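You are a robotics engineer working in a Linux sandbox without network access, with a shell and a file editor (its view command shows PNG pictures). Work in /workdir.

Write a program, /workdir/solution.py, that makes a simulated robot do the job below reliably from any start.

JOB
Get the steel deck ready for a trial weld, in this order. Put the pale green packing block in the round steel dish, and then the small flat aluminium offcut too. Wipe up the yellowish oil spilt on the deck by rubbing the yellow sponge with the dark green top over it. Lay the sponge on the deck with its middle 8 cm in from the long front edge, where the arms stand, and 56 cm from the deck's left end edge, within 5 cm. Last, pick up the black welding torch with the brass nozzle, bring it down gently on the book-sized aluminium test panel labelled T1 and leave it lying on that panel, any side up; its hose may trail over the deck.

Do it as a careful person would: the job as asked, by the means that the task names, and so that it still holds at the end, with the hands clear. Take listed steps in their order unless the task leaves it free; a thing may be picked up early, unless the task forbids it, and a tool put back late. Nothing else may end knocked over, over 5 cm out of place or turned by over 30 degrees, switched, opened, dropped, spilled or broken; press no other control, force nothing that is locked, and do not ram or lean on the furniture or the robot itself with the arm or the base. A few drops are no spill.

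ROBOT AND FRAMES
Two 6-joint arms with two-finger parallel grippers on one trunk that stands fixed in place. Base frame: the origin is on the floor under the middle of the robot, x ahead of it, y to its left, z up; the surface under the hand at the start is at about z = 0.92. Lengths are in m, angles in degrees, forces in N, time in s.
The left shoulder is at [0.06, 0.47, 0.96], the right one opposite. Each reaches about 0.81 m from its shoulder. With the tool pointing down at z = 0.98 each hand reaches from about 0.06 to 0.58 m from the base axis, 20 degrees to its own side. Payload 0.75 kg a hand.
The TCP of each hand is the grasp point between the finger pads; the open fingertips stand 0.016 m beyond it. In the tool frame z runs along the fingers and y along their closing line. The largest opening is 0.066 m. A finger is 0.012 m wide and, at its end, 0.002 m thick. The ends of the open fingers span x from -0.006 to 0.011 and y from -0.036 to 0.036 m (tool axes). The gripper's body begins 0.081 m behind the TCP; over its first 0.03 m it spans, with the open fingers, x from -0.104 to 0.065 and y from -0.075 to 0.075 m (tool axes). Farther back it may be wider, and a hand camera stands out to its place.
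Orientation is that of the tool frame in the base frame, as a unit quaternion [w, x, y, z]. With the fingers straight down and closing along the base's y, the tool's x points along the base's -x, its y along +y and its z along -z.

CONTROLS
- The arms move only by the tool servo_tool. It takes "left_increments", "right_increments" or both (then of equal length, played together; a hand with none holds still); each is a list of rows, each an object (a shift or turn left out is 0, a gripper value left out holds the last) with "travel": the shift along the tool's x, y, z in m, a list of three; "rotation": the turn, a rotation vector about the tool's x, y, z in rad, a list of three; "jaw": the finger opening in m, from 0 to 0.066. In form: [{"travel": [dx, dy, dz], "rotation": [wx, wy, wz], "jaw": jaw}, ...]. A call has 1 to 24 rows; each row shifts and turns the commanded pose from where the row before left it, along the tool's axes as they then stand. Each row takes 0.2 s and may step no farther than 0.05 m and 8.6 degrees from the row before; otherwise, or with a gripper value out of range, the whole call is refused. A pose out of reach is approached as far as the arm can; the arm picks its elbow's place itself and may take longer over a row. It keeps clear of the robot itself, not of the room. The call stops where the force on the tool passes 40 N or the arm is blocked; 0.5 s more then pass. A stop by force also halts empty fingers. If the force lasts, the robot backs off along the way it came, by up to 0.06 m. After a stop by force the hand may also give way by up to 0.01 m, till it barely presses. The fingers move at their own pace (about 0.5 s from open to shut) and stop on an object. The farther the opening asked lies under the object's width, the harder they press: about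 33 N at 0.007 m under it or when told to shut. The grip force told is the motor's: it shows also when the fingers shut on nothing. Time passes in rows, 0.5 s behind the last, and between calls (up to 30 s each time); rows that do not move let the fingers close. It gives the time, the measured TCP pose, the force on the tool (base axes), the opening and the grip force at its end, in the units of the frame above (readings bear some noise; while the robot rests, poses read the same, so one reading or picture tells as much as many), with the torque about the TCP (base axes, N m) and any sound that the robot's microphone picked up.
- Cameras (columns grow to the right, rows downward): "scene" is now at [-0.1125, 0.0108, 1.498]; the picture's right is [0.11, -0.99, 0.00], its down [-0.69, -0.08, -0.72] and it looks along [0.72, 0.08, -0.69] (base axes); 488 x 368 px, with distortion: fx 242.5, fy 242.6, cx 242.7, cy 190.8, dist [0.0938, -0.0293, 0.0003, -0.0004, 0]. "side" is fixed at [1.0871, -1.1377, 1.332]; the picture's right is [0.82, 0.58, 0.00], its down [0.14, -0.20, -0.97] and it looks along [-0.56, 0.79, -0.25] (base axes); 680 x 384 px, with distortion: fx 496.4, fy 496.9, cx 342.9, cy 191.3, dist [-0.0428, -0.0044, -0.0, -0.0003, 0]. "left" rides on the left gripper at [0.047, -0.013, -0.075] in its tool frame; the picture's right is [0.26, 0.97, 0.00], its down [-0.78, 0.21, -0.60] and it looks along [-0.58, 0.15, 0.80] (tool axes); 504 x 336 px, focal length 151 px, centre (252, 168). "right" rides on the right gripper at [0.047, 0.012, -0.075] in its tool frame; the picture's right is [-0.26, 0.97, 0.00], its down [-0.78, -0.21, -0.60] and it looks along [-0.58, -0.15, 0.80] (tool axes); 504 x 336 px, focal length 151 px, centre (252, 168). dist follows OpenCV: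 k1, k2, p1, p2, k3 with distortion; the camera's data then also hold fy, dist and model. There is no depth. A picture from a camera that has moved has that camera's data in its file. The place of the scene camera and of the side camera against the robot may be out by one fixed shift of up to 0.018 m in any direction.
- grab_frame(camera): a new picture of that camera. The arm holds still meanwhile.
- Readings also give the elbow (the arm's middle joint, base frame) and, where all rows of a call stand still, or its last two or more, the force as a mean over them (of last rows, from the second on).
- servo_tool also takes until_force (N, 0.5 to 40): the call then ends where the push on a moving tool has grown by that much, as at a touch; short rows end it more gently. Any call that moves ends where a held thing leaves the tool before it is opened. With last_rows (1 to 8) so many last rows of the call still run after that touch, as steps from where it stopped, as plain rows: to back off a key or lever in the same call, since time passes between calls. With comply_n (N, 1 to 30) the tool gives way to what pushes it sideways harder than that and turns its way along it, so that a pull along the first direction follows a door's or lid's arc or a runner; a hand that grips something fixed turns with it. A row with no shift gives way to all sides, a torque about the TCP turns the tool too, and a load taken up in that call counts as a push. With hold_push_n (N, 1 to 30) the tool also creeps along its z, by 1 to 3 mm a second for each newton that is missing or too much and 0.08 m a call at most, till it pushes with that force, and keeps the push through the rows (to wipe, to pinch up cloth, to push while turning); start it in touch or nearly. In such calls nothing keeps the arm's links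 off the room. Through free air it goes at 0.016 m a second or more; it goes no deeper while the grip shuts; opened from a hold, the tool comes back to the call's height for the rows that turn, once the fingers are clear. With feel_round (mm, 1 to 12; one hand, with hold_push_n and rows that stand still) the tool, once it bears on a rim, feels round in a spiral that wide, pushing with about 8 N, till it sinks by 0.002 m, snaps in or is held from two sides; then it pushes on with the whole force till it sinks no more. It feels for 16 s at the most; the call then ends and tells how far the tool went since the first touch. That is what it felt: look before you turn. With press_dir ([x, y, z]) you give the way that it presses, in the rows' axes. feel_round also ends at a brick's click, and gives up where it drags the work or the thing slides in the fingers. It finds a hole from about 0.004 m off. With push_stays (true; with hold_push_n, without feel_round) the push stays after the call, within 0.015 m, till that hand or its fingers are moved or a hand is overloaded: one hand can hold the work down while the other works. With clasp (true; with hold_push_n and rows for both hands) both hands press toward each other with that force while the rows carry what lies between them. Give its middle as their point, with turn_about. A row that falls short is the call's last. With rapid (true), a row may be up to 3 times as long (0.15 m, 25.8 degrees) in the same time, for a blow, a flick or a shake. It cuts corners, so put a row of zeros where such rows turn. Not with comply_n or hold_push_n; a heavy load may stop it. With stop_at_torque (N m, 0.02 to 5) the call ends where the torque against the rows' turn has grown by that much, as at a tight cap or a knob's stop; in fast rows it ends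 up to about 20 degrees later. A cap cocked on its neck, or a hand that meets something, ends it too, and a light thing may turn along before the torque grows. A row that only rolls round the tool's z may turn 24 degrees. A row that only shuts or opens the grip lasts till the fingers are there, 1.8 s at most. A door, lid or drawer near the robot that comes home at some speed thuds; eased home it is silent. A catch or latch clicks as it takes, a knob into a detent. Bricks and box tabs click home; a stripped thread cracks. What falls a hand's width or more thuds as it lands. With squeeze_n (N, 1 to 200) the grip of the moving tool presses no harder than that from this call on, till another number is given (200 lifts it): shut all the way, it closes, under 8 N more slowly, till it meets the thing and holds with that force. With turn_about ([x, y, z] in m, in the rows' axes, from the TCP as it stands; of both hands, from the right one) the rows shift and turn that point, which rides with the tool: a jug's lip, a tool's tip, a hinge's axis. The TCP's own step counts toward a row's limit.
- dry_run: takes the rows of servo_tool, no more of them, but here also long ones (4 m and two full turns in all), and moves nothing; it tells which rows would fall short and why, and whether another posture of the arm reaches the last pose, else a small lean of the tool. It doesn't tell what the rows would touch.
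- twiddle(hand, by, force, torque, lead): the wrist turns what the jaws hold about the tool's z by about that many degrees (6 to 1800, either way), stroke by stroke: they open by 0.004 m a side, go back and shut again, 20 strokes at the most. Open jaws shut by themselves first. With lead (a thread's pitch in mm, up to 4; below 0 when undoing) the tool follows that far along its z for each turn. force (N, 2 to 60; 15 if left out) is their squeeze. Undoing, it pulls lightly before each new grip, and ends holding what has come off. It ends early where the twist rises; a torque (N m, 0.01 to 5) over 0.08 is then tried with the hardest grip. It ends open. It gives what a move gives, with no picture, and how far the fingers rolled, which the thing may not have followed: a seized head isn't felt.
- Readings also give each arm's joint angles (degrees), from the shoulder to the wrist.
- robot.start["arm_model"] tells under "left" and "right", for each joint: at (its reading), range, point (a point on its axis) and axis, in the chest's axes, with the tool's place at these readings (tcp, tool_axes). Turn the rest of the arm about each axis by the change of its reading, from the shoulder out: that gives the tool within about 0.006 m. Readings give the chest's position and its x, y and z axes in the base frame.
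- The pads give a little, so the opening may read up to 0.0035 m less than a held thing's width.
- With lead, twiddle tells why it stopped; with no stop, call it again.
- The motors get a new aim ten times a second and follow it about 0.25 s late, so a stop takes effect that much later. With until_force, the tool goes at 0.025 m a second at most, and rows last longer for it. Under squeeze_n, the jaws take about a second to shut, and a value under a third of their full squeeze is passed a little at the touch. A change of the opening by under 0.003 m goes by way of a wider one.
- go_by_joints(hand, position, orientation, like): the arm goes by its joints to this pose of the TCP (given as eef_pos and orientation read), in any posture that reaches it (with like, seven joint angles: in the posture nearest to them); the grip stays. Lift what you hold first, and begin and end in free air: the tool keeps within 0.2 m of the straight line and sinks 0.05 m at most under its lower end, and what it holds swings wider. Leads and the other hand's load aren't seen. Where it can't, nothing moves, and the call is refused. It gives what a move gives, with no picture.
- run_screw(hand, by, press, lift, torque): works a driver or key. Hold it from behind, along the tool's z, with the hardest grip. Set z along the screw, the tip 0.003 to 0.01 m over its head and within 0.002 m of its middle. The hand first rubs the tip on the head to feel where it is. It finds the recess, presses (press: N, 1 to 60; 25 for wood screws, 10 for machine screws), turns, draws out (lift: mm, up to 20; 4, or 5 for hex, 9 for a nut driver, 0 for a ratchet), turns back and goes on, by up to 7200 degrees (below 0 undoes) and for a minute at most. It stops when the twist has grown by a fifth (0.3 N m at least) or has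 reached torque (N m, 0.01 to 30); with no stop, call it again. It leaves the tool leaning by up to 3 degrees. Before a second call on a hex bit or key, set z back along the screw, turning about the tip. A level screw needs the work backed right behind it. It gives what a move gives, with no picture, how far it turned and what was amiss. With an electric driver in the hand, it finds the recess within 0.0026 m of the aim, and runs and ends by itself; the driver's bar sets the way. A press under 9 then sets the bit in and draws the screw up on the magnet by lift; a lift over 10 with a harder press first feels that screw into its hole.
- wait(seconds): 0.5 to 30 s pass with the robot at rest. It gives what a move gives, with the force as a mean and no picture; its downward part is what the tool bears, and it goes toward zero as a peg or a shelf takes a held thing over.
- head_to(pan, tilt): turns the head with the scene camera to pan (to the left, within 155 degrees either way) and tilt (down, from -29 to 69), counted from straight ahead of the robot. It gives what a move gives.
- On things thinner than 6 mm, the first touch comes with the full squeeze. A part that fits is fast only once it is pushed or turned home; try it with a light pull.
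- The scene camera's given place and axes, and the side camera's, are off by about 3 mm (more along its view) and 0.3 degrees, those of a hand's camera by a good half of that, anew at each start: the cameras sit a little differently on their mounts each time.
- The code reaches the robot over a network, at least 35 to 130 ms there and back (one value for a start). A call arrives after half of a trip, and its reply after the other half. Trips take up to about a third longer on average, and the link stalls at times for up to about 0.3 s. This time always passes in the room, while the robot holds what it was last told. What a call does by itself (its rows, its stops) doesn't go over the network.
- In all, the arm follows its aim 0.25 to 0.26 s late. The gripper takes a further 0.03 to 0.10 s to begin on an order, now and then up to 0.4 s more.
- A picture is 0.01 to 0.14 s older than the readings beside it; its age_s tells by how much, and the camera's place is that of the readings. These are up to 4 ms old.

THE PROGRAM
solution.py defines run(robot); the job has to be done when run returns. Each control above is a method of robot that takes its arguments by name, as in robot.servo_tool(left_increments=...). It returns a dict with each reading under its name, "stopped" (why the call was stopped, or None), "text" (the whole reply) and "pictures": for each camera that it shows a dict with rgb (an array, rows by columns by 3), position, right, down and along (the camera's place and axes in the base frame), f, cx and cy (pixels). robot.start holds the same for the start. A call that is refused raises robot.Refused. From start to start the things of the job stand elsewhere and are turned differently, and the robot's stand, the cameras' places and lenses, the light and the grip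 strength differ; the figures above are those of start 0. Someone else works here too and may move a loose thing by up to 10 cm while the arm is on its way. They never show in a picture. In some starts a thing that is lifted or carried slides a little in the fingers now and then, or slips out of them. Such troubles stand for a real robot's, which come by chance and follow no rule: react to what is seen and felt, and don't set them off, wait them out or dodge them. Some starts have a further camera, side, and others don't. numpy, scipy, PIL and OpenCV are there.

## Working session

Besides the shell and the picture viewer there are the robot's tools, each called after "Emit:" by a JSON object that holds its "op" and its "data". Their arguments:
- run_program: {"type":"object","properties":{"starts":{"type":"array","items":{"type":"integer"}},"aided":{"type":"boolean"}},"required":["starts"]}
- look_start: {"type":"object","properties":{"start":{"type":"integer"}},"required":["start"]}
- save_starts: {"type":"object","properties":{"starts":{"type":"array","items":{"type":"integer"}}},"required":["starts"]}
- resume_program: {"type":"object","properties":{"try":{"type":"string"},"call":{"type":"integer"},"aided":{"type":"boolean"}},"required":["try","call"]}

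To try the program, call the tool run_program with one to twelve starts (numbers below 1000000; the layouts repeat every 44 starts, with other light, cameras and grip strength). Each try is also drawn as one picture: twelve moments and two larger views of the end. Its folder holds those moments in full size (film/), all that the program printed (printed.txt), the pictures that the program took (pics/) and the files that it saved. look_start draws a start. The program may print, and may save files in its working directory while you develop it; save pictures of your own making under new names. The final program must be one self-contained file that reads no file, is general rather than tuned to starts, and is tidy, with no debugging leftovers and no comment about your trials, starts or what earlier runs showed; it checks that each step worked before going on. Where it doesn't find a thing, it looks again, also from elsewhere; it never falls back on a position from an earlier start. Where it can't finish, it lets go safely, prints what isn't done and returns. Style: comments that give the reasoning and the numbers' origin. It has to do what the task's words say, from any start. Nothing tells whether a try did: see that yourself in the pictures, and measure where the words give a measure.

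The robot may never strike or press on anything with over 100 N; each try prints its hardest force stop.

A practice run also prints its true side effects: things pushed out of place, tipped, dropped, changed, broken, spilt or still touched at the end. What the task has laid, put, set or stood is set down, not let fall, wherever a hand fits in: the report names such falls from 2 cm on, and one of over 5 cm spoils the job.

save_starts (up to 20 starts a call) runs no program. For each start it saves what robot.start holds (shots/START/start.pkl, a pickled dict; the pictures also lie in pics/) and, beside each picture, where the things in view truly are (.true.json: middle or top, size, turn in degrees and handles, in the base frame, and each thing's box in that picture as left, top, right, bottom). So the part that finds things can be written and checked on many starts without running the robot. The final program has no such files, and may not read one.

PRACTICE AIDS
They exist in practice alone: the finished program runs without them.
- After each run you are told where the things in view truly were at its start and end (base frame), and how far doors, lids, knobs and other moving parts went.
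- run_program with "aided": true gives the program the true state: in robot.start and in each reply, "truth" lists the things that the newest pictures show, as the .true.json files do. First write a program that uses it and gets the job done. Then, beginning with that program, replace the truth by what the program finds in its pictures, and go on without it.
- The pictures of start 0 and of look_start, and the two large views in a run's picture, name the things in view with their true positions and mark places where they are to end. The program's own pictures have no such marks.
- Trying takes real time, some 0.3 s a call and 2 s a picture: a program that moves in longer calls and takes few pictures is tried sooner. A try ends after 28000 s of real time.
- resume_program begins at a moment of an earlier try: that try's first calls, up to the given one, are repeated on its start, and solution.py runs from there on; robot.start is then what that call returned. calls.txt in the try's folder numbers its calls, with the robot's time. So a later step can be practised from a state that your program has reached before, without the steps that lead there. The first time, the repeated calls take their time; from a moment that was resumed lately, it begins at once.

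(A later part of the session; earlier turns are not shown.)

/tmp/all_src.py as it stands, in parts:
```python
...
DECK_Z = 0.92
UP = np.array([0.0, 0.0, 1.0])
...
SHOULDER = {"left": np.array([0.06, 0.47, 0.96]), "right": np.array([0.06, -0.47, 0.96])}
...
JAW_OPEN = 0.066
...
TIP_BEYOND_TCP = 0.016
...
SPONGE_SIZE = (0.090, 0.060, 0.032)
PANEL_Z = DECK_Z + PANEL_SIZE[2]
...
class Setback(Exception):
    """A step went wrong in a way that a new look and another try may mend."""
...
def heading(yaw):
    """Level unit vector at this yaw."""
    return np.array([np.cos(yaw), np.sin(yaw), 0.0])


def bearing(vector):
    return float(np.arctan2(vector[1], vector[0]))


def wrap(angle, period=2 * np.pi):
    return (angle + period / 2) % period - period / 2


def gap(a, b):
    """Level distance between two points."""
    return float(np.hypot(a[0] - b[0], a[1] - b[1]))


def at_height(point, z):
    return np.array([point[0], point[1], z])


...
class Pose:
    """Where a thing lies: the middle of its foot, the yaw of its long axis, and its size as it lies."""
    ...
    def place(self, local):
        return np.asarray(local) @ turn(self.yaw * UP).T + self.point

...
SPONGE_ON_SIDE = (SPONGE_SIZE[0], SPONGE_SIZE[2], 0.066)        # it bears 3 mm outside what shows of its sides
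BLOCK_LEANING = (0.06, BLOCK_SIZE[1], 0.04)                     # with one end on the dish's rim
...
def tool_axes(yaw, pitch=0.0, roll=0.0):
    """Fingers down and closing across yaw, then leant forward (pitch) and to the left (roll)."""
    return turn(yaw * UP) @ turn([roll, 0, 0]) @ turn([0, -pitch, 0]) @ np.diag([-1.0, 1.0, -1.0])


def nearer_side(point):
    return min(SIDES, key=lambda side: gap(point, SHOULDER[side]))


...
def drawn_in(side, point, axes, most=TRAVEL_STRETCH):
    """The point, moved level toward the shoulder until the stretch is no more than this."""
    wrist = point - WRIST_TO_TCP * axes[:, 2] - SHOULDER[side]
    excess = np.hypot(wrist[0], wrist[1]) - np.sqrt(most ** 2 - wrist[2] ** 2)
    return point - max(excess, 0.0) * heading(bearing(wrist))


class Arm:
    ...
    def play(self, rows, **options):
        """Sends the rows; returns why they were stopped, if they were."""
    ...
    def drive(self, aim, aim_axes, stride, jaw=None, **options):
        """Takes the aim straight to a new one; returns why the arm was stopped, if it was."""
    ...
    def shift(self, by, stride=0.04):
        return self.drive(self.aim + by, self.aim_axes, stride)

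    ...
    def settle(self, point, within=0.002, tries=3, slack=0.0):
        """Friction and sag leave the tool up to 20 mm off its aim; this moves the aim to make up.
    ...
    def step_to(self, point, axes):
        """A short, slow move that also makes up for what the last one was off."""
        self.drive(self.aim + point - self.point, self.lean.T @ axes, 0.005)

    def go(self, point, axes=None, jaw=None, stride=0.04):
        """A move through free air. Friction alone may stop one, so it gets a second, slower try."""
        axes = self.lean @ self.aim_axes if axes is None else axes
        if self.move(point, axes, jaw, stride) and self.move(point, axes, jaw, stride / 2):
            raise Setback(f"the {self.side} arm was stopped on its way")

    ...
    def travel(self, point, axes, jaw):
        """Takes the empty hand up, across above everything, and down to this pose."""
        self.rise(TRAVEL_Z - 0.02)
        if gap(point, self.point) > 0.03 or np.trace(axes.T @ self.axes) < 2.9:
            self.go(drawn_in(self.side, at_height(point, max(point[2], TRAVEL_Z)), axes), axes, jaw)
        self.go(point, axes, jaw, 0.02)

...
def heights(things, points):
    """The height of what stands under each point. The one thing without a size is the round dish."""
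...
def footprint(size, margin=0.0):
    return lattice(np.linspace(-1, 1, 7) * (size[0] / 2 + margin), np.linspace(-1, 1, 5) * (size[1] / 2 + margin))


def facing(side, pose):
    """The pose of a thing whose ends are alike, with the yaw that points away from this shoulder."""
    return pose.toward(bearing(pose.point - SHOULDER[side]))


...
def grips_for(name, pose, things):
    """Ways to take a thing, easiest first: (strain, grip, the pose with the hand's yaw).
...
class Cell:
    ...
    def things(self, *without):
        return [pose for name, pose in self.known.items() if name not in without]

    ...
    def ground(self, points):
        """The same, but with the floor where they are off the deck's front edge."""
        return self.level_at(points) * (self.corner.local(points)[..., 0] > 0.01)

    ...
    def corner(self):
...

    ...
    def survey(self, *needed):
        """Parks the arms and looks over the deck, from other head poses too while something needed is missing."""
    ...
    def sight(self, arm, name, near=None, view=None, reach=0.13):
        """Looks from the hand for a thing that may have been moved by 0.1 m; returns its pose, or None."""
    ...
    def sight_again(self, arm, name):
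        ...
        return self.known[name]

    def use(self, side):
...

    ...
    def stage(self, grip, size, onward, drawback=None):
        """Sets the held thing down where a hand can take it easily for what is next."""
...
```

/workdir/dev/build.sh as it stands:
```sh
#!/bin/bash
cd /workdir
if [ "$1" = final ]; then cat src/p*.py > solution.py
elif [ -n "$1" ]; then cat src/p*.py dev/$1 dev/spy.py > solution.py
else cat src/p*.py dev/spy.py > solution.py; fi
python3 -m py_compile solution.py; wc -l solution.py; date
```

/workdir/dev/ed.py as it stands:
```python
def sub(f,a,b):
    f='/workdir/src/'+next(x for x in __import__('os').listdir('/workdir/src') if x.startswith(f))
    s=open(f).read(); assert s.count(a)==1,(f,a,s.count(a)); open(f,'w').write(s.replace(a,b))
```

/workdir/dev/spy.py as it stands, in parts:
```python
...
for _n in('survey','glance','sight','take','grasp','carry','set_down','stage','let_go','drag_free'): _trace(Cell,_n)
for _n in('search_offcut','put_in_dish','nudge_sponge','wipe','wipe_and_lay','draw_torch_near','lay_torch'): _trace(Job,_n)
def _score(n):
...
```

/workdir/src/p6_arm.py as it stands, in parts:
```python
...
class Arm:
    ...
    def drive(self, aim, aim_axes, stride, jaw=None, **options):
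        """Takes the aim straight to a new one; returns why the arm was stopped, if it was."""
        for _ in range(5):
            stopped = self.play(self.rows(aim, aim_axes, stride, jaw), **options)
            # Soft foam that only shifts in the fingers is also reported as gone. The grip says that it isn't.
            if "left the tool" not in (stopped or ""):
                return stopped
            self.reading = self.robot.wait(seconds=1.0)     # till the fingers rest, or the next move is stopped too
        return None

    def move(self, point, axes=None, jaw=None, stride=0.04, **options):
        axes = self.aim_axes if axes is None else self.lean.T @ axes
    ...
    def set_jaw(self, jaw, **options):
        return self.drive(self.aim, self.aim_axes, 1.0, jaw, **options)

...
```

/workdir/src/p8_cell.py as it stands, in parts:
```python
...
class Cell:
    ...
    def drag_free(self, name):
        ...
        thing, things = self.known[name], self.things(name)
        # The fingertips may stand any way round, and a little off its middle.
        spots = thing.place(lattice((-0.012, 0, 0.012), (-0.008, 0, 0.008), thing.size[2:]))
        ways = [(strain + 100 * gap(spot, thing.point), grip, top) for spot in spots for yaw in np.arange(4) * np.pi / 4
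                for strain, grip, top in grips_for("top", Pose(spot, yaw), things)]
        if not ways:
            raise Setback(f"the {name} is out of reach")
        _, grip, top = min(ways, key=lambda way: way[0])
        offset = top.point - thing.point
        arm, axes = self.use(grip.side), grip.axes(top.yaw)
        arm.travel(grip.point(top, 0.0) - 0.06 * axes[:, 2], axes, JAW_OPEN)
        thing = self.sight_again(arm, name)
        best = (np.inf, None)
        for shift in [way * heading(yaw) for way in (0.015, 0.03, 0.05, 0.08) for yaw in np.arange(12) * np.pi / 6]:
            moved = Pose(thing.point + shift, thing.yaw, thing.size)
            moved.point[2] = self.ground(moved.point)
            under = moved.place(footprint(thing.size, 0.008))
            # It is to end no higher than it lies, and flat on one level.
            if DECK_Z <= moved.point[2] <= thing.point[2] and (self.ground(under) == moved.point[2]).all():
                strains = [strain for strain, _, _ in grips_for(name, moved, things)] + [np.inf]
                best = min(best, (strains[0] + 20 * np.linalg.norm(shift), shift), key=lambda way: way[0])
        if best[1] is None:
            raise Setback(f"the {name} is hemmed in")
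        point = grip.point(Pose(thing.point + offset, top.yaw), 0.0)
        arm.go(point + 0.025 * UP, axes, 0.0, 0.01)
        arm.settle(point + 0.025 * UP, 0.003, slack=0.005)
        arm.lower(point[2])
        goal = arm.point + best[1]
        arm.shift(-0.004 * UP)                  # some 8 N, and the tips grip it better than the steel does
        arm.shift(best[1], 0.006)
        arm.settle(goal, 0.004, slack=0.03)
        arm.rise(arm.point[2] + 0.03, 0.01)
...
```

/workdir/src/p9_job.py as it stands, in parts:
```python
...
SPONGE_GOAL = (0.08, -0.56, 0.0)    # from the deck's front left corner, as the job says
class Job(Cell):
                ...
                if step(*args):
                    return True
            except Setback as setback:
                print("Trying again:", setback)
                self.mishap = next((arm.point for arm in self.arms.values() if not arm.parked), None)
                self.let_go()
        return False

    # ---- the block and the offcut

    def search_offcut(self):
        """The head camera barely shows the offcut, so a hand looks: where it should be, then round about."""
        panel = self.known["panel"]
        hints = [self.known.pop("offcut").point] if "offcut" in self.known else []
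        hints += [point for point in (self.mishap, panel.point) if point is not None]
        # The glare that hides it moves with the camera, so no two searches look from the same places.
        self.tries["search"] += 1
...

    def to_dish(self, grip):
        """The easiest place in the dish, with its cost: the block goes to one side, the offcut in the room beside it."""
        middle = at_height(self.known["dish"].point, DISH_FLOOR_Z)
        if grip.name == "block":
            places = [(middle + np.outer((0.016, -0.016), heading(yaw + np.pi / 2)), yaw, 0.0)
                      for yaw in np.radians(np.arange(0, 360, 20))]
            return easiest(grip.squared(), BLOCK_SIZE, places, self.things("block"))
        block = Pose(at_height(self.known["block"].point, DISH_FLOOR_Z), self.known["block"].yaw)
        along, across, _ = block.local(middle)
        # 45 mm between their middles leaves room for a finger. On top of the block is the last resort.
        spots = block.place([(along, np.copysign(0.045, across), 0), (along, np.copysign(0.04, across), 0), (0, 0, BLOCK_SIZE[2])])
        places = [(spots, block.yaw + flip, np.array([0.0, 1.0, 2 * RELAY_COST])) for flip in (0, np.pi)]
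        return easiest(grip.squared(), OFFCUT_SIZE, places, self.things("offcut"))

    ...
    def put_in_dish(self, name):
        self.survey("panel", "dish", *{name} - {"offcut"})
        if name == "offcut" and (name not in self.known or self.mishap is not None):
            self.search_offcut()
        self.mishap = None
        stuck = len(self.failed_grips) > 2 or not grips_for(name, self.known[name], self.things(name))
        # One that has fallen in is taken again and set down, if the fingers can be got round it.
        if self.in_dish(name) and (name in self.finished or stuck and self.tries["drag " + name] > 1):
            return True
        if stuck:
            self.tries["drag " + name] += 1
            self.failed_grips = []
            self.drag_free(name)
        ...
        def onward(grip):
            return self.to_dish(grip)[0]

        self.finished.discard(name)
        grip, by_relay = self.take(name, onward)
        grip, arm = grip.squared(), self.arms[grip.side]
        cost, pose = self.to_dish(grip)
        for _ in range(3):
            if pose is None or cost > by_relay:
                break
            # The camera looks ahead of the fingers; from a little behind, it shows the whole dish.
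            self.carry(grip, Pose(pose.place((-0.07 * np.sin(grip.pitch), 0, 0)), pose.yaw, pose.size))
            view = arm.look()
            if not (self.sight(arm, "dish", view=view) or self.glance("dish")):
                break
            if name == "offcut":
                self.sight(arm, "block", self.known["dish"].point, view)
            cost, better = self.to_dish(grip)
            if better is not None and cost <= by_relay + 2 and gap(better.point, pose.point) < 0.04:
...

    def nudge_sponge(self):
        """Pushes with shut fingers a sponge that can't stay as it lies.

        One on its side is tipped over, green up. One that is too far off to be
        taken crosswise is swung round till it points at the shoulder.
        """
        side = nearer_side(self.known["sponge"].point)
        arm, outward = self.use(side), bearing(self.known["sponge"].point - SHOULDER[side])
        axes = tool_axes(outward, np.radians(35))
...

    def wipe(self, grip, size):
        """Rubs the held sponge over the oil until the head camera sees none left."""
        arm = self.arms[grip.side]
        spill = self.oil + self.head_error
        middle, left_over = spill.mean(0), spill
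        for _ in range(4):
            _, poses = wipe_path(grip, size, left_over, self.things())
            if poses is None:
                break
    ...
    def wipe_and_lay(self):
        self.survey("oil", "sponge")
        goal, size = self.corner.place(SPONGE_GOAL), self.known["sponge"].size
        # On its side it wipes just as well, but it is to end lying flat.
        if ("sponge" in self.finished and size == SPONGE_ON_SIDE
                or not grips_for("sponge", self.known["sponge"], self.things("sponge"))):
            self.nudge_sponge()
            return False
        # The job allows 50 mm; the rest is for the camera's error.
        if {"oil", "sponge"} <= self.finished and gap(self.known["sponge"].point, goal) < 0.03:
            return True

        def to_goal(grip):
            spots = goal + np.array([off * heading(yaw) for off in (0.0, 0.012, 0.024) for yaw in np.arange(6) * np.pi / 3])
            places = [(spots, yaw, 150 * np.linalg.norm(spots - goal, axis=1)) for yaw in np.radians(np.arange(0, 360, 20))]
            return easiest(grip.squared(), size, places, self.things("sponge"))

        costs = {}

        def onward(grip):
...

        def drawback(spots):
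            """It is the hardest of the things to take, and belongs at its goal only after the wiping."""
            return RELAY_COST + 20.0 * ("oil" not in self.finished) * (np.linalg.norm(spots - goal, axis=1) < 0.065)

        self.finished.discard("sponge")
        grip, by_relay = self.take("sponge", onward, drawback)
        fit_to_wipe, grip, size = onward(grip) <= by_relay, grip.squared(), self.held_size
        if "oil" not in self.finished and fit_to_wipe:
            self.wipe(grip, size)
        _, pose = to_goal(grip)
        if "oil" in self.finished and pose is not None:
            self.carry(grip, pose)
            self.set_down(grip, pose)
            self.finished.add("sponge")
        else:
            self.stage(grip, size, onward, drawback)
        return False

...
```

View /workdir/v/m1.png

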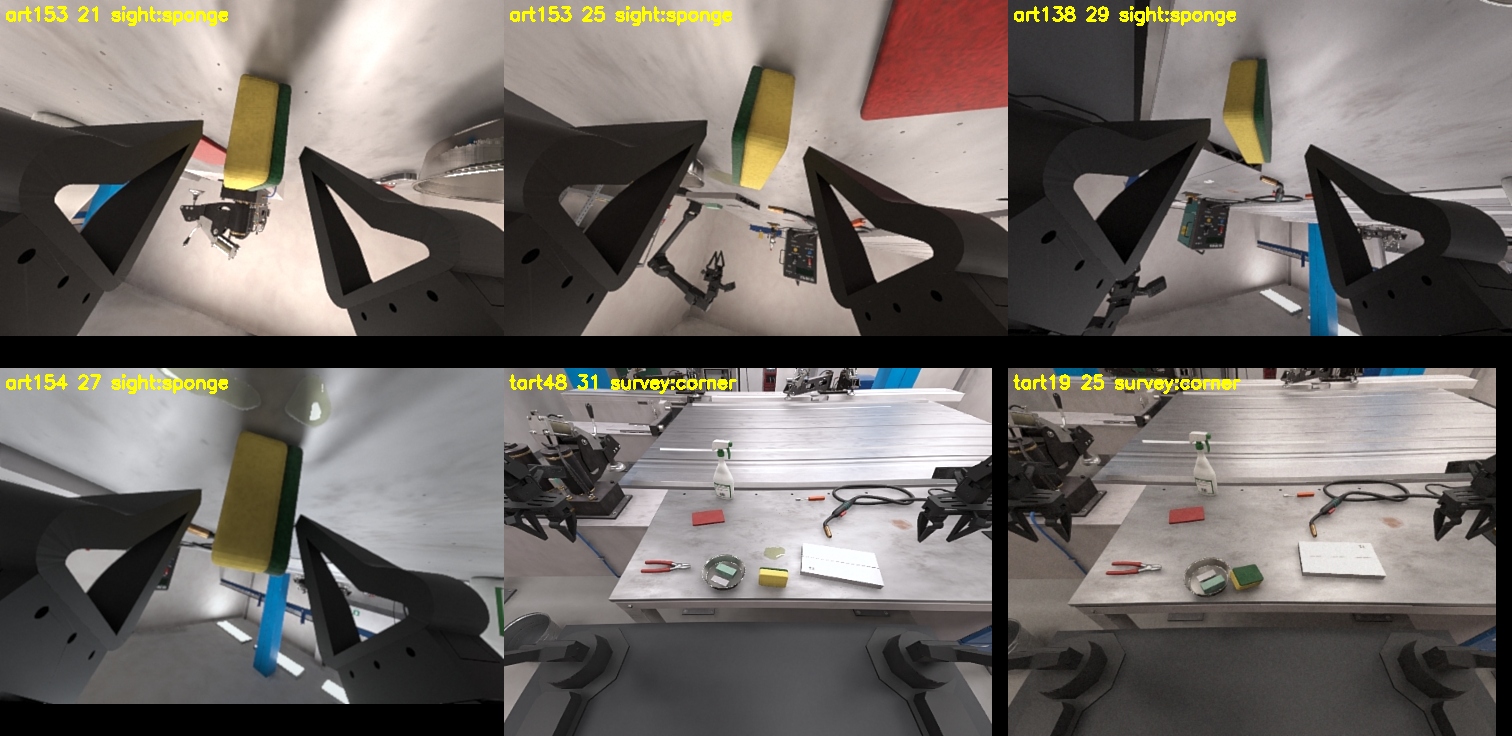

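```bash
cd /workdir; PYTHONPATH=/workdir/dev python3 - <<'E'
from ed import sub
sub('p6','''        for _ in range(5):
            stopped = self.play(self.rows(aim, aim_axes, stride, jaw), **options)
            # Soft foam that only shifts in the fingers is also reported as gone. The grip says that it isn't.
            if "left the tool" not in (stopped or ""):
                return stopped
            self.reading = self.robot.wait(seconds=1.0)     # till the fingers rest, or the next move is stopped too
        return None
''','''        for _ in range(5):
            rows = self.rows(self.aim if aim is None else aim, self.aim_axes if aim is None else aim_axes, stride, jaw)
            stopped = self.play(rows, **options)
            # Soft foam that only shifts in the fingers is also reported as gone. The grip says that it isn't.
            if "left the tool" not in (stopped or ""):
                return stopped
            self.reading = self.robot.wait(seconds=1.0)     # till the fingers rest, or the next move is stopped too
        return None
''')
sub('p6','''"""Takes the aim straight to a new one; returns why the arm was stopped, if it was."""''','''"""Takes the aim straight to a new one, or with None keeps it; returns why the arm was stopped, if it was."""''')
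sub('p6','''return self.drive(self.aim, self.aim_axes, 1.0, jaw, **options)''','''return self.drive(None, None, 1.0, jaw, **options)''')
sub('p8','''        offset = top.point - thing.point
''','''        offset = at_height(top.point - thing.point, 0.0)
''')
sub('p8','''point = grip.point(Pose(thing.point + offset, top.yaw), 0.0)''','''point = grip.point(Pose(thing.point + offset + thing.size[2] * UP, top.yaw), 0.0)''')
s=open('/workdir/src/p9_job.py').read()
a=s.index('    # ---- the block and the offcut');b=s.index('    def to_dish(')
new='''    def search(self, name, likely):
        """For a thing that the head camera doesn't show, a hand looks: where it should be, then round about."""
        hints = [self.known.pop(name).point] if name in self.known else []
        hints += [point for point in (self.mishap, likely) if point is not None]
        # Glare may hide it, and that moves with the camera, so no two searches look from the same places.
        self.tries["search"] += 1
        yaws = self.tries["search"] + np.arange(5) * 2 * np.pi / 5
        around = [hint + way * heading(yaw + 10 * way) for way in (0.06, 0.12) for hint in hints for yaw in yaws]
        for spot in hints + around:
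            side = nearer_side(spot)
            # The picture is widest along the closing line, so that goes along the panel.
            axes = tool_axes(facing(side, Pose(spot, self.known["panel"].yaw + np.pi / 2)).yaw)
            arm = self.use(side)
            arm.travel(drawn_in(side, at_height(spot, PANEL_Z + 0.12), axes), axes, JAW_OPEN)
            if self.sight(arm, name, spot):
                return
        raise Setback(f"can't see the {name}")

    # ---- the block and the offcut

'''
open('/workdir/src/p9_job.py','w').write(s[:a]+new+s[b:])
sub('p9','''        self.survey("panel", "dish", *{name} - {"offcut"})
        if name == "offcut" and (name not in self.known or self.mishap is not None):
            self.search_offcut()
''','''        self.survey("panel", "dish")
        # The head camera barely shows the offcut, so where a hand last saw it or set it down stands.
        if name not in self.by_head and (name == "block" or name not in self.known or self.mishap is not None):
            self.search(name, self.known["panel"].point)
''')
sub('p9','''            if pose is None or cost > by_relay:
                break
''','''            if pose is None or cost > by_relay or self.held_size == BLOCK_LEANING:
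                break
''')
s=open('/workdir/src/p9_job.py').read()
a=s.index('    def nudge_sponge(');b=s.index('    def wipe(')
new='''    def room_to_topple(self, sponge):
        """Whether a sponge on its side would land on bare deck; it goes some 55 mm."""
        landing = sponge.place(footprint(SPONGE_SIZE, 0.015) - (0.0, 0.055, 0.0))
        return (self.ground(landing) == DECK_Z).all() and (heights(self.things("sponge"), landing) == DECK_Z).all()

    def nudge_sponge(self):
        """Pushes with shut fingers a sponge that can't stay as it lies.

        One on its side is tipped over, green up. One that is too far off to be
        taken crosswise is swung round till it points at the shoulder.
        """
        believed = self.known["sponge"]
        side = nearer_side(believed.point)
        arm, outward = self.use(side), bearing(believed.point - SHOULDER[side])
        axes = tool_axes(outward, np.radians(35))
        arm.travel(drawn_in(side, believed.point + 0.11 * UP - 0.06 * heading(outward), axes), axes, JAW_OPEN)
        sponge = self.sight_again(arm, "sponge")
        if sponge.size != believed.size:
            return
        if sponge.size == SPONGE_ON_SIDE:
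            # It slides on the steel unless the push is just under its upper edge, and rises with that.
            tips = sponge.place([(0.0, 0.055, 0.057), (0.0, 0.035, 0.057), (0.0, 0.02, 0.057),
                                 (0.0, 0.008, 0.061), (0.0, -0.005, 0.064), (0.0, -0.02, 0.062)])
        else:
            sponge = facing(side, sponge)
            askew = wrap(sponge.yaw - outward)
            if abs(askew) < 0.4:
                raise Setback("the sponge is out of reach")
            # Pushed 30 mm from its middle, it pivots about as far on the other side. A tip
            # 10 mm above the deck pushes it too low to tip it over.
            pivot, flank = np.array([-0.03, 0.0, 0.0]), np.copysign(sponge.size[1] / 2, askew)
            tips = [sponge.place((0.03, flank + np.copysign(0.02, flank), 0.01))]
            for swung in np.linspace(0, np.clip(askew, -0.9, 0.9), 5):
                tips.append(Pose(sponge.place(pivot), sponge.yaw - swung).place((0.03, flank, 0.01) - pivot))
        points = np.array(tips) - TIP_BEYOND_TCP * axes[:, 2]
        arm.go(points[0] + 0.045 * UP, axes, 0.0, 0.02)
        arm.go(points[0], stride=0.01)
        arm.settle(points[0], 0.003)
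        for point in points[1:]:
            arm.step_to(point, axes)
        arm.shift(0.01 * UP + (points[-2] - points[-1]) / 2, 0.015)

'''
open('/workdir/src/p9_job.py','w').write(s[:a]+new+s[b:])
sub('p9','''        self.survey("oil", "sponge")
        goal, size = self.corner.place(SPONGE_GOAL), self.known["sponge"].size
        # On its side it wipes just as well, but it is to end lying flat.
        if ("sponge" in self.finished and size == SPONGE_ON_SIDE
                or not grips_for("sponge", self.known["sponge"], self.things("sponge"))):
            self.nudge_sponge()
            return False
        # The job allows 50 mm; the rest is for the camera's error.
        if {"oil", "sponge"} <= self.finished and gap(self.known["sponge"].point, goal) < 0.03:
            return True
''','''        self.survey("oil")
        if "sponge" not in self.by_head:
            self.search("sponge", self.oil.mean(0))
        goal, sponge = self.corner.place(SPONGE_GOAL), self.known["sponge"]
        # It is to end lying flat. If it won't be righted, it does its work on its side.
        size, to_right = sponge.size, sponge.size == SPONGE_ON_SIDE and self.tries["right"] < 6
        self.tries["right"] += to_right
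        if to_right and self.room_to_topple(sponge) or not grips_for("sponge", sponge, self.things("sponge")):
            self.finished.discard("sponge")
            self.nudge_sponge()
            return False
        # The job allows 50 mm; the rest is for the camera's error.
        if {"oil", "sponge"} <= self.finished and gap(sponge.point, goal) < 0.03 and not to_right:
            return True
''')
sub('p9','''        if "oil" not in self.finished and fit_to_wipe:
            self.wipe(grip, size)
''','''        if to_right and size == SPONGE_ON_SIDE:
            self.stage(grip, (size[0], 0.16, size[2]), onward, drawback)        # with room to fall either way
            return False
        if "oil" not in self.finished and fit_to_wipe:
            self.wipe(grip, size)
''')
E
sed -i "s/'search_offcut',/'search',/" dev/spy.py; dev/build.sh; sed -n '/def wipe_and_lay/,/# ---- the torch/p' src/p9_job.py
```

```text
1860 solution.py
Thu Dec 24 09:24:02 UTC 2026
    def wipe_and_lay(self):
        self.survey("oil")
        if "sponge" not in self.by_head:
            self.search("sponge", self.oil.mean(0))
        goal, sponge = self.corner.place(SPONGE_GOAL), self.known["sponge"]
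        # It is to end lying flat. If it won't be righted, it does its work on its side.
        size, to_right = sponge.size, sponge.size == SPONGE_ON_SIDE and self.tries["right"] < 6
        self.tries["right"] += to_right
        if to_right and self.room_to_topple(sponge) or not grips_for("sponge", sponge, self.things("sponge")):
            self.finished.discard("sponge")
            self.nudge_sponge()
            return False
        # The job allows 50 mm; the rest is for the camera's error.
        if {"oil", "sponge"} <= self.finished and gap(sponge.point, goal) < 0.03 and not to_right:
            return True

        def to_goal(grip):
            spots = goal + np.array([off * heading(yaw) for off in (0.0, 0.012, 0.024) for yaw in np.arange(6) * np.pi / 3])
            places = [(spots, yaw, 150 * np.linalg.norm(spots - goal, axis=1)) for yaw in np.radians(np.arange(0, 360, 20))]
            return easiest(grip.squared(), size, places, self.things("sponge"))

        costs = {}

        def onward(grip):
            key = (grip.side, grip.pitch, grip.offset, "oil" in self.finished)
            if key not in costs:
                costs[key] = to_goal(grip)[0]
                if "oil" not in self.finished:
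                    rubbing, _ = wipe_path(grip.squared(), size, self.oil + self.head_error, self.things("sponge"))
                    costs[key] = rubbing + min(costs[key], 3 * RELAY_COST)
            # Taken near its end, or askew by its upper edge, it would work loose in the rubbing.
            return costs[key] + ("oil" not in self.finished) * (200 * abs(grip.offset) + 60 * abs(grip.roll))

        def drawback(spots):
            """It is the hardest of the things to take, and belongs at its goal only after the wiping."""
            return RELAY_COST + 20.0 * ("oil" not in self.finished) * (np.linalg.norm(spots - goal, axis=1) < 0.065)

        self.finished.discard("sponge")
        grip, by_relay = self.take("sponge", onward, drawback)
        fit_to_wipe, grip, size = onward(grip) <= by_relay, grip.squared(), self.held_size
        if to_right and size == SPONGE_ON_SIDE:
            self.stage(grip, (size[0], 0.16, size[2]), onward, drawback)        # with room to fall either way
            return False
        if "oil" not in self.finished and fit_to_wipe:
            self.wipe(grip, size)
        _, pose = to_goal(grip)
        if "oil" in self.finished and pose is not None:
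            self.carry(grip, pose)
            self.set_down(grip, pose)
            self.finished.add("sponge")
        else:
            self.stage(grip, size, onward, drawback)
        return False

    # ---- the torch
```

```bash
cd /workdir && ls && cat dev/build.sh && wc -l src/* && dev/build.sh && python3 -c "import solution" && ls runs | tail -20
```

```text
__pycache__
dev
mont.py
pics
runs
shots
solution.py
src
src_bak1
src_bak2
src_bak3
src_bak4
src_bak5
start0
tab.py
v
#!/bin/bash
cd /workdir
if [ "$1" = final ]; then cat src/p*.py > solution.py
elif [ -n "$1" ]; then cat src/p*.py dev/$1 dev/spy.py > solution.py
else cat src/p*.py dev/spy.py > solution.py; fi
python3 -m py_compile solution.py; wc -l solution.py; date
  116 src/p0_head.py
  138 src/p1_view.py
  152 src/p2_solid.py
  119 src/p3_edges.py
   47 src/p4_deck.py
   71 src/p5_torch.py
  274 src/p6_arm.py
  163 src/p7_plan.py
  368 src/p8_cell.py
  334 src/p9_job.py
 1782 total
1860 solution.py
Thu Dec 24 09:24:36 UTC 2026
022_start152
022_start153
022_start154
022_start156
023_start137
023_start139
023_start143
023_start152
024_start137
025_start137
025_start139
025_start143
025_start152
026_start143
026_start147
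026_start152
026_start153
027_start145
027_start147
027_start153
```

```bash
cd /workdir && cat src/p9_job.py 2>/dev/null || cat src/p9_job*
```

```text
# ---------------------------------------------------------------- the job

SPONGE_GOAL = (0.08, -0.56, 0.0)    # from the deck's front left corner, as the job says


class Job(Cell):
    """Each step does one move from a new survey, and returns True once it sees that its work is done."""

    def __init__(self, robot):
        super().__init__(robot)
        self.mishap = None          # where a hand was when something last went wrong
        self.tries = Counter()      # of the moves that are varied, or given up, when they come round again

    def insist(self, step, *args, rounds=20):
        for _ in range(rounds):
            try:
                if step(*args):
                    return True
            except Setback as setback:
                print("Trying again:", setback)
                self.mishap = next((arm.point for arm in self.arms.values() if not arm.parked), None)
                self.let_go()
        return False

    def search(self, name, likely):
        """For a thing that the head camera doesn't show, a hand looks: where it should be, then round about."""
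        hints = [self.known.pop(name).point] if name in self.known else []
        hints += [point for point in (self.mishap, likely) if point is not None]
        # Glare may hide it, and that moves with the camera, so no two searches look from the same places.
        self.tries["search"] += 1
        yaws = self.tries["search"] + np.arange(5) * 2 * np.pi / 5
        around = [hint + way * heading(yaw + 10 * way) for way in (0.06, 0.12) for hint in hints for yaw in yaws]
        for spot in hints + around:
            side = nearer_side(spot)
            # The picture is widest along the closing line, so that goes along the panel.
            axes = tool_axes(facing(side, Pose(spot, self.known["panel"].yaw + np.pi / 2)).yaw)
            arm = self.use(side)
            arm.travel(drawn_in(side, at_height(spot, PANEL_Z + 0.12), axes), axes, JAW_OPEN)
            if self.sight(arm, name, spot):
                return
        raise Setback(f"can't see the {name}")

    # ---- the block and the offcut

    def to_dish(self, grip):
        """The easiest place in the dish, with its cost: the block goes to one side, the offcut in the room beside it."""
        middle = at_height(self.known["dish"].point, DISH_FLOOR_Z)
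        if grip.name == "block":
            places = [(middle + np.outer((0.016, -0.016), heading(yaw + np.pi / 2)), yaw, 0.0)
                      for yaw in np.radians(np.arange(0, 360, 20))]
            return easiest(grip.squared(), BLOCK_SIZE, places, self.things("block"))
        block = Pose(at_height(self.known["block"].point, DISH_FLOOR_Z), self.known["block"].yaw)
        along, across, _ = block.local(middle)
        # 45 mm between their middles leaves room for a finger. On top of the block is the last resort.
        spots = block.place([(along, np.copysign(0.045, across), 0), (along, np.copysign(0.04, across), 0), (0, 0, BLOCK_SIZE[2])])
        places = [(spots, block.yaw + flip, np.array([0.0, 1.0, 2 * RELAY_COST])) for flip in (0, np.pi)]
        return easiest(grip.squared(), OFFCUT_SIZE, places, self.things("offcut"))

    def in_dish(self, name):
        return gap(self.known[name].point, self.known["dish"].point) < DISH_FLOOR_RADIUS

    def put_in_dish(self, name):
        self.survey("panel", "dish")
        # The head camera barely shows the offcut, so where a hand last saw it or set it down stands.
        if name not in self.by_head and (name == "block" or name not in self.known or self.mishap is not None):
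            self.search(name, self.known["panel"].point)
        self.mishap = None
        stuck = len(self.failed_grips) > 2 or not grips_for(name, self.known[name], self.things(name))
        # One that has fallen in is taken again and set down, if the fingers can be got round it.
        if self.in_dish(name) and (name in self.finished or stuck and self.tries["drag " + name] > 1):
            return True
        if stuck:
            self.tries["drag " + name] += 1
            self.failed_grips = []
            self.drag_free(name)
            return False

        def onward(grip):
            return self.to_dish(grip)[0]

        self.finished.discard(name)
        grip, by_relay = self.take(name, onward)
        grip, arm = grip.squared(), self.arms[grip.side]
        cost, pose = self.to_dish(grip)
        for _ in range(3):
            if pose is None or cost > by_relay or self.held_size == BLOCK_LEANING:
                break
            # The camera looks ahead of the fingers; from a little behind, it shows the whole dish.
            self.carry(grip, Pose(pose.place((-0.07 * np.sin(grip.pitch), 0, 0)), pose.yaw, pose.size))
            view = arm.look()
            if not (self.sight(arm, "dish", view=view) or self.glance("dish")):
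                break
            if name == "offcut":
                self.sight(arm, "block", self.known["dish"].point, view)
            cost, better = self.to_dish(grip)
            if better is not None and cost <= by_relay + 2 and gap(better.point, pose.point) < 0.04:
                self.set_down(grip, better)
                self.finished.add(name)
                if name == "block":
                    return bool(self.sight(arm, name)) and self.in_dish(name)
                # Bright on bright steel, the offcut may not show. Then the spot where it touched down counts.
                view = arm.look()
                self.sight(arm, "dish", view=view)
                self.sight(arm, name, view=view, reach=0.015)
                return self.in_dish(name)
            pose = better
        self.stage(grip, self.held_size, onward)
        return False

    # ---- the sponge

    def room_to_topple(self, sponge):
        """Whether a sponge on its side would land on bare deck; it goes some 55 mm."""
        landing = sponge.place(footprint(SPONGE_SIZE, 0.015) - (0.0, 0.055, 0.0))
        return (self.ground(landing) == DECK_Z).all() and (heights(self.things("sponge"), landing) == DECK_Z).all()

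    def nudge_sponge(self):
        """Pushes with shut fingers a sponge that can't stay as it lies.

        One on its side is tipped over, green up. One that is too far off to be
        taken crosswise is swung round till it points at the shoulder.
        """
        believed = self.known["sponge"]
        side = nearer_side(believed.point)
        arm, outward = self.use(side), bearing(believed.point - SHOULDER[side])
        axes = tool_axes(outward, np.radians(35))
        arm.travel(drawn_in(side, believed.point + 0.11 * UP - 0.06 * heading(outward), axes), axes, JAW_OPEN)
        sponge = self.sight_again(arm, "sponge")
        if sponge.size != believed.size:
            return
        if sponge.size == SPONGE_ON_SIDE:
            # It slides on the steel unless the push is just under its upper edge, and rises with that.
            tips = sponge.place([(0.0, 0.055, 0.057), (0.0, 0.035, 0.057), (0.0, 0.02, 0.057),
                                 (0.0, 0.008, 0.061), (0.0, -0.005, 0.064), (0.0, -0.02, 0.062)])
        else:
            sponge = facing(side, sponge)
            askew = wrap(sponge.yaw - outward)
            if abs(askew) < 0.4:
                raise Setback("the sponge is out of reach")
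            # Pushed 30 mm from its middle, it pivots about as far on the other side. A tip
            # 10 mm above the deck pushes it too low to tip it over.
            pivot, flank = np.array([-0.03, 0.0, 0.0]), np.copysign(sponge.size[1] / 2, askew)
            tips = [sponge.place((0.03, flank + np.copysign(0.02, flank), 0.01))]
            for swung in np.linspace(0, np.clip(askew, -0.9, 0.9), 5):
                tips.append(Pose(sponge.place(pivot), sponge.yaw - swung).place((0.03, flank, 0.01) - pivot))
        points = np.array(tips) - TIP_BEYOND_TCP * axes[:, 2]
        arm.go(points[0] + 0.045 * UP, axes, 0.0, 0.02)
        arm.go(points[0], stride=0.01)
        arm.settle(points[0], 0.003)
        for point in points[1:]:
            arm.step_to(point, axes)
        arm.shift(0.01 * UP + (points[-2] - points[-1]) / 2, 0.015)

    def wipe(self, grip, size):
        """Rubs the held sponge over the oil until the head camera sees none left."""
        arm = self.arms[grip.side]
        spill = self.oil + self.head_error
        middle, left_over = spill.mean(0), spill
        for _ in range(4):
            _, poses = wipe_path(grip, size, left_over, self.things())
            if poses is None:
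                break
            self.carry(grip, poses[0])
            start, axes = grip.point(poses[0], arm.jaw), grip.axes(poses[0].yaw)
            arm.go(start + 0.015 * UP, axes, stride=0.01)
            arm.lower(start[2])
            for pose in poses[1:]:
                arm.move(at_height(grip.point(pose, arm.jaw), arm.point[2]), axes, stride=0.012,
                         hold_push_n=3, press_dir=(-UP @ arm.aim_axes).tolist())
            # 0.18 m toward its own side, the hand is out of the head camera's way. It avoids having to
            # go high. So near the shoulder it must stand steeper, which dips one end of the sponge.
            aside = min((middle + (ahead, np.copysign(0.18, SHOULDER[grip.side][1]), 0) for ahead in (0, 0.03, 0.06, 0.09)),
                        key=lambda spot: self.ceiling(middle, spot))
            steeper = max(grip.pitch - np.radians(35), 0.0)
            self.carry(grip.leant(-steeper), Pose(aside, poses[0].yaw), 0.025 + steeper * size[0] / 2)
            view = self.head_view()
            # A streak too thin for full colour still comes to a quarter of it.
            traces = [spots for spots in oil_spots(view, middle, (0.12, 0.12), 0.04)
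                      if np.linalg.norm(spill - spots.mean(0), axis=1).min() < 0.02]
            if not traces and view.look_up(spill)[1].mean() > 0.9:
                self.finished.add("oil")
                self.carry(grip, poses[0])
                return
            left_over = np.vstack(traces or [spill])

    def wipe_and_lay(self):
        self.survey("oil")
        if "sponge" not in self.by_head:
            self.search("sponge", self.oil.mean(0))
        goal, sponge = self.corner.place(SPONGE_GOAL), self.known["sponge"]
        # It is to end lying flat. If it won't be righted, it does its work on its side.
        size, to_right = sponge.size, sponge.size == SPONGE_ON_SIDE and self.tries["right"] < 6
        self.tries["right"] += to_right
        if to_right and self.room_to_topple(sponge) or not grips_for("sponge", sponge, self.things("sponge")):
            self.finished.discard("sponge")
            self.nudge_sponge()
            return False
        # The job allows 50 mm; the rest is for the camera's error.
        if {"oil", "sponge"} <= self.finished and gap(sponge.point, goal) < 0.03 and not to_right:
            return True

        def to_goal(grip):
            spots = goal + np.array([off * heading(yaw) for off in (0.0, 0.012, 0.024) for yaw in np.arange(6) * np.pi / 3])
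            places = [(spots, yaw, 150 * np.linalg.norm(spots - goal, axis=1)) for yaw in np.radians(np.arange(0, 360, 20))]
            return easiest(grip.squared(), size, places, self.things("sponge"))

        costs = {}

        def onward(grip):
            key = (grip.side, grip.pitch, grip.offset, "oil" in self.finished)
            if key not in costs:
                costs[key] = to_goal(grip)[0]
                if "oil" not in self.finished:
                    rubbing, _ = wipe_path(grip.squared(), size, self.oil + self.head_error, self.things("sponge"))
                    costs[key] = rubbing + min(costs[key], 3 * RELAY_COST)
            # Taken near its end, or askew by its upper edge, it would work loose in the rubbing.
            return costs[key] + ("oil" not in self.finished) * (200 * abs(grip.offset) + 60 * abs(grip.roll))

        def drawback(spots):
            """It is the hardest of the things to take, and belongs at its goal only after the wiping."""
            return RELAY_COST + 20.0 * ("oil" not in self.finished) * (np.linalg.norm(spots - goal, axis=1) < 0.065)

        self.finished.discard("sponge")
        grip, by_relay = self.take("sponge", onward, drawback)
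        fit_to_wipe, grip, size = onward(grip) <= by_relay, grip.squared(), self.held_size
        if to_right and size == SPONGE_ON_SIDE:
            self.stage(grip, (size[0], 0.16, size[2]), onward, drawback)        # with room to fall either way
            return False
        if "oil" not in self.finished and fit_to_wipe:
            self.wipe(grip, size)
        _, pose = to_goal(grip)
        if "oil" in self.finished and pose is not None:
            self.carry(grip, pose)
            self.set_down(grip, pose)
            self.finished.add("sponge")
        else:
            self.stage(grip, size, onward, drawback)
        return False

    # ---- the torch

    def panel_spots(self):
        return self.known["panel"].place(lattice(np.arange(-0.12, 0.121, 0.005), np.arange(-0.07, 0.071, 0.005), PANEL_SIZE[2:]))

    def torch_margins(self, spots, yaw):
        """How far inside the panel the rings, the torch's middle and its nozzle's root are, with the handle at these spots."""
        return [self.known["panel"].inside(spots + Pose(np.zeros(3), yaw).place(local))
                for local in (RINGS_AT, TORCH_MIDDLE_AT, NOZZLE_ROOT_AT)]

    def draw_torch_near(self):
        """Lifts the nozzle a little, draws the torch in by it, and lays the nozzle on the panel.

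        That brings the handle within reach. Also, taken by the handle, the torch may turn nozzle
        down in the fingers, and a nozzle that was still on the deck would plough the light panel along.
        """
        panel, torch, spots = self.known["panel"], self.known["torch"], self.panel_spots()
        pulls = (spots - self.known["nozzle"].point) * (1, 1, 0)
        rings = torch.place(RINGS_AT) + pulls - SHOULDER[nearer_side(torch.point)]
        # The nozzle is to lie well inside. The handle trails behind as it now points: there it
        # should take an upright hand, as it does up to 0.5 m from the shoulder, and stay off the panel.
        drawback = (excess(0.05 - panel.inside(spots), 0.01) + 10 * np.linalg.norm(pulls, axis=1)
                    + excess(np.hypot(rings[:, 0], rings[:, 1]) - 0.5, 0.03)
                    + excess(panel.inside(torch.place((-HANDLE_SIZE[0] / 2, 0, 0)) + pulls) + 0.01, 0.01))
        grip, _ = self.take("nozzle")
        del self.known["torch"]
        _, pose = easiest(grip, NOZZLE_SIZE, [(spots, self.arms[grip.side].yaw, drawback)], [panel])
        if pose is None:
            raise Setback("the panel is out of reach")
        self.carry(grip, pose, 0.035)           # the neck slopes down from the nozzle, and must clear the panel too
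        self.set_down(grip, pose)

    def torch_places(self, torch, spring_back):
        """Places that keep the torch on the panel, also once the hose has taken back that share of the turn."""
        spots, places = self.panel_spots(), []
        for swing in np.radians(np.arange(-70, 71, 5)):
            drawback = abs(swing)
            for share in (1, 1 - spring_back):
                rings, middle, nozzle = self.torch_margins(spots, torch.yaw + share * swing)
                # The handle must bear. The light nozzle should too, but may stand out over the edge.
                drawback = (drawback + excess(0.015 - rings, 0.01) + excess(0.06 - middle, 0.025)
                            + np.clip(0.02 - nozzle, 0, 0.05) / 0.025)
            best = np.argsort(drawback)[:10]
            places.append((spots[best], torch.yaw + swing, drawback[best]))
        return places

    def lay_torch(self):
        self.survey("panel", "torch", "nozzle")
        torch = self.known["torch"]
        rings, middle, nozzle = self.torch_margins(torch.point, torch.yaw)
        if "torch" in self.finished and rings > -0.01 and middle > 0.025 and (nozzle > -0.01 or self.tries["torch"] > 1):
            return True
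        self.finished.discard("torch")
        ways = grips_for("torch", torch, self.things("torch", "nozzle"))
        if not ways or ways[0][0] > 6.5 or max(middle, self.known["panel"].inside(self.known["nozzle"].point)) < 0.005:
            self.draw_torch_near()
            return False
        grip, _ = self.take("torch")
        arm = self.arms[grip.side]
        del self.known["nozzle"]
        held = Pose(arm.point, arm.yaw)
        places = self.torch_places(held, 0.8 if self.tries["torch"] else 0.4)
        # The round handle may be rolled a little on the way.
        options = [grip.leant(0.0, roll) for roll in np.radians((-15, 0, 15))]
        (_, pose), grip = min(((easiest(option, HANDLE_SIZE, places, self.things()), option) for option in options),
                              key=lambda way: way[0][0] + 4 * abs(way[1].roll - grip.roll))
        if pose is None:
            raise Setback("the panel is out of reach")
        # Turned too far and back again, the torch drags the hose round, which then has less to spring back.
        # It goes with its nozzle raised by 5 degrees, and lands with that 2 degrees down, so that nothing drops.
        beyond = np.clip(wrap(pose.yaw - held.yaw), -0.6, 0.6)
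        for stop in (Pose(pose.place((0, 0.1 * beyond, 0)), pose.yaw + beyond), pose):
            self.carry(grip.leant(np.radians(-5)), stop, 0.04)
        self.set_down(grip.leant(np.radians(2)), pose)
        self.finished.add("torch")
        self.tries["torch"] += 1
        return False


def run(robot):
    job = Job(robot)
    steps = [("put the block in the dish", job.put_in_dish, "block"),
             ("put the offcut in the dish", job.put_in_dish, "offcut"),
             ("wipe up the oil and lay the sponge down", job.wipe_and_lay),
             ("lay the torch on the panel", job.lay_torch)]
    try:
        while steps and job.insist(*steps[0][1:]):
            steps.pop(0)
    except robot.Refused as refusal:
        print("A call was refused:", refusal)
    job.let_go()
    for words, *_ in steps:
        print("Not done:", words)
    if not steps:
        print("All done.")
```

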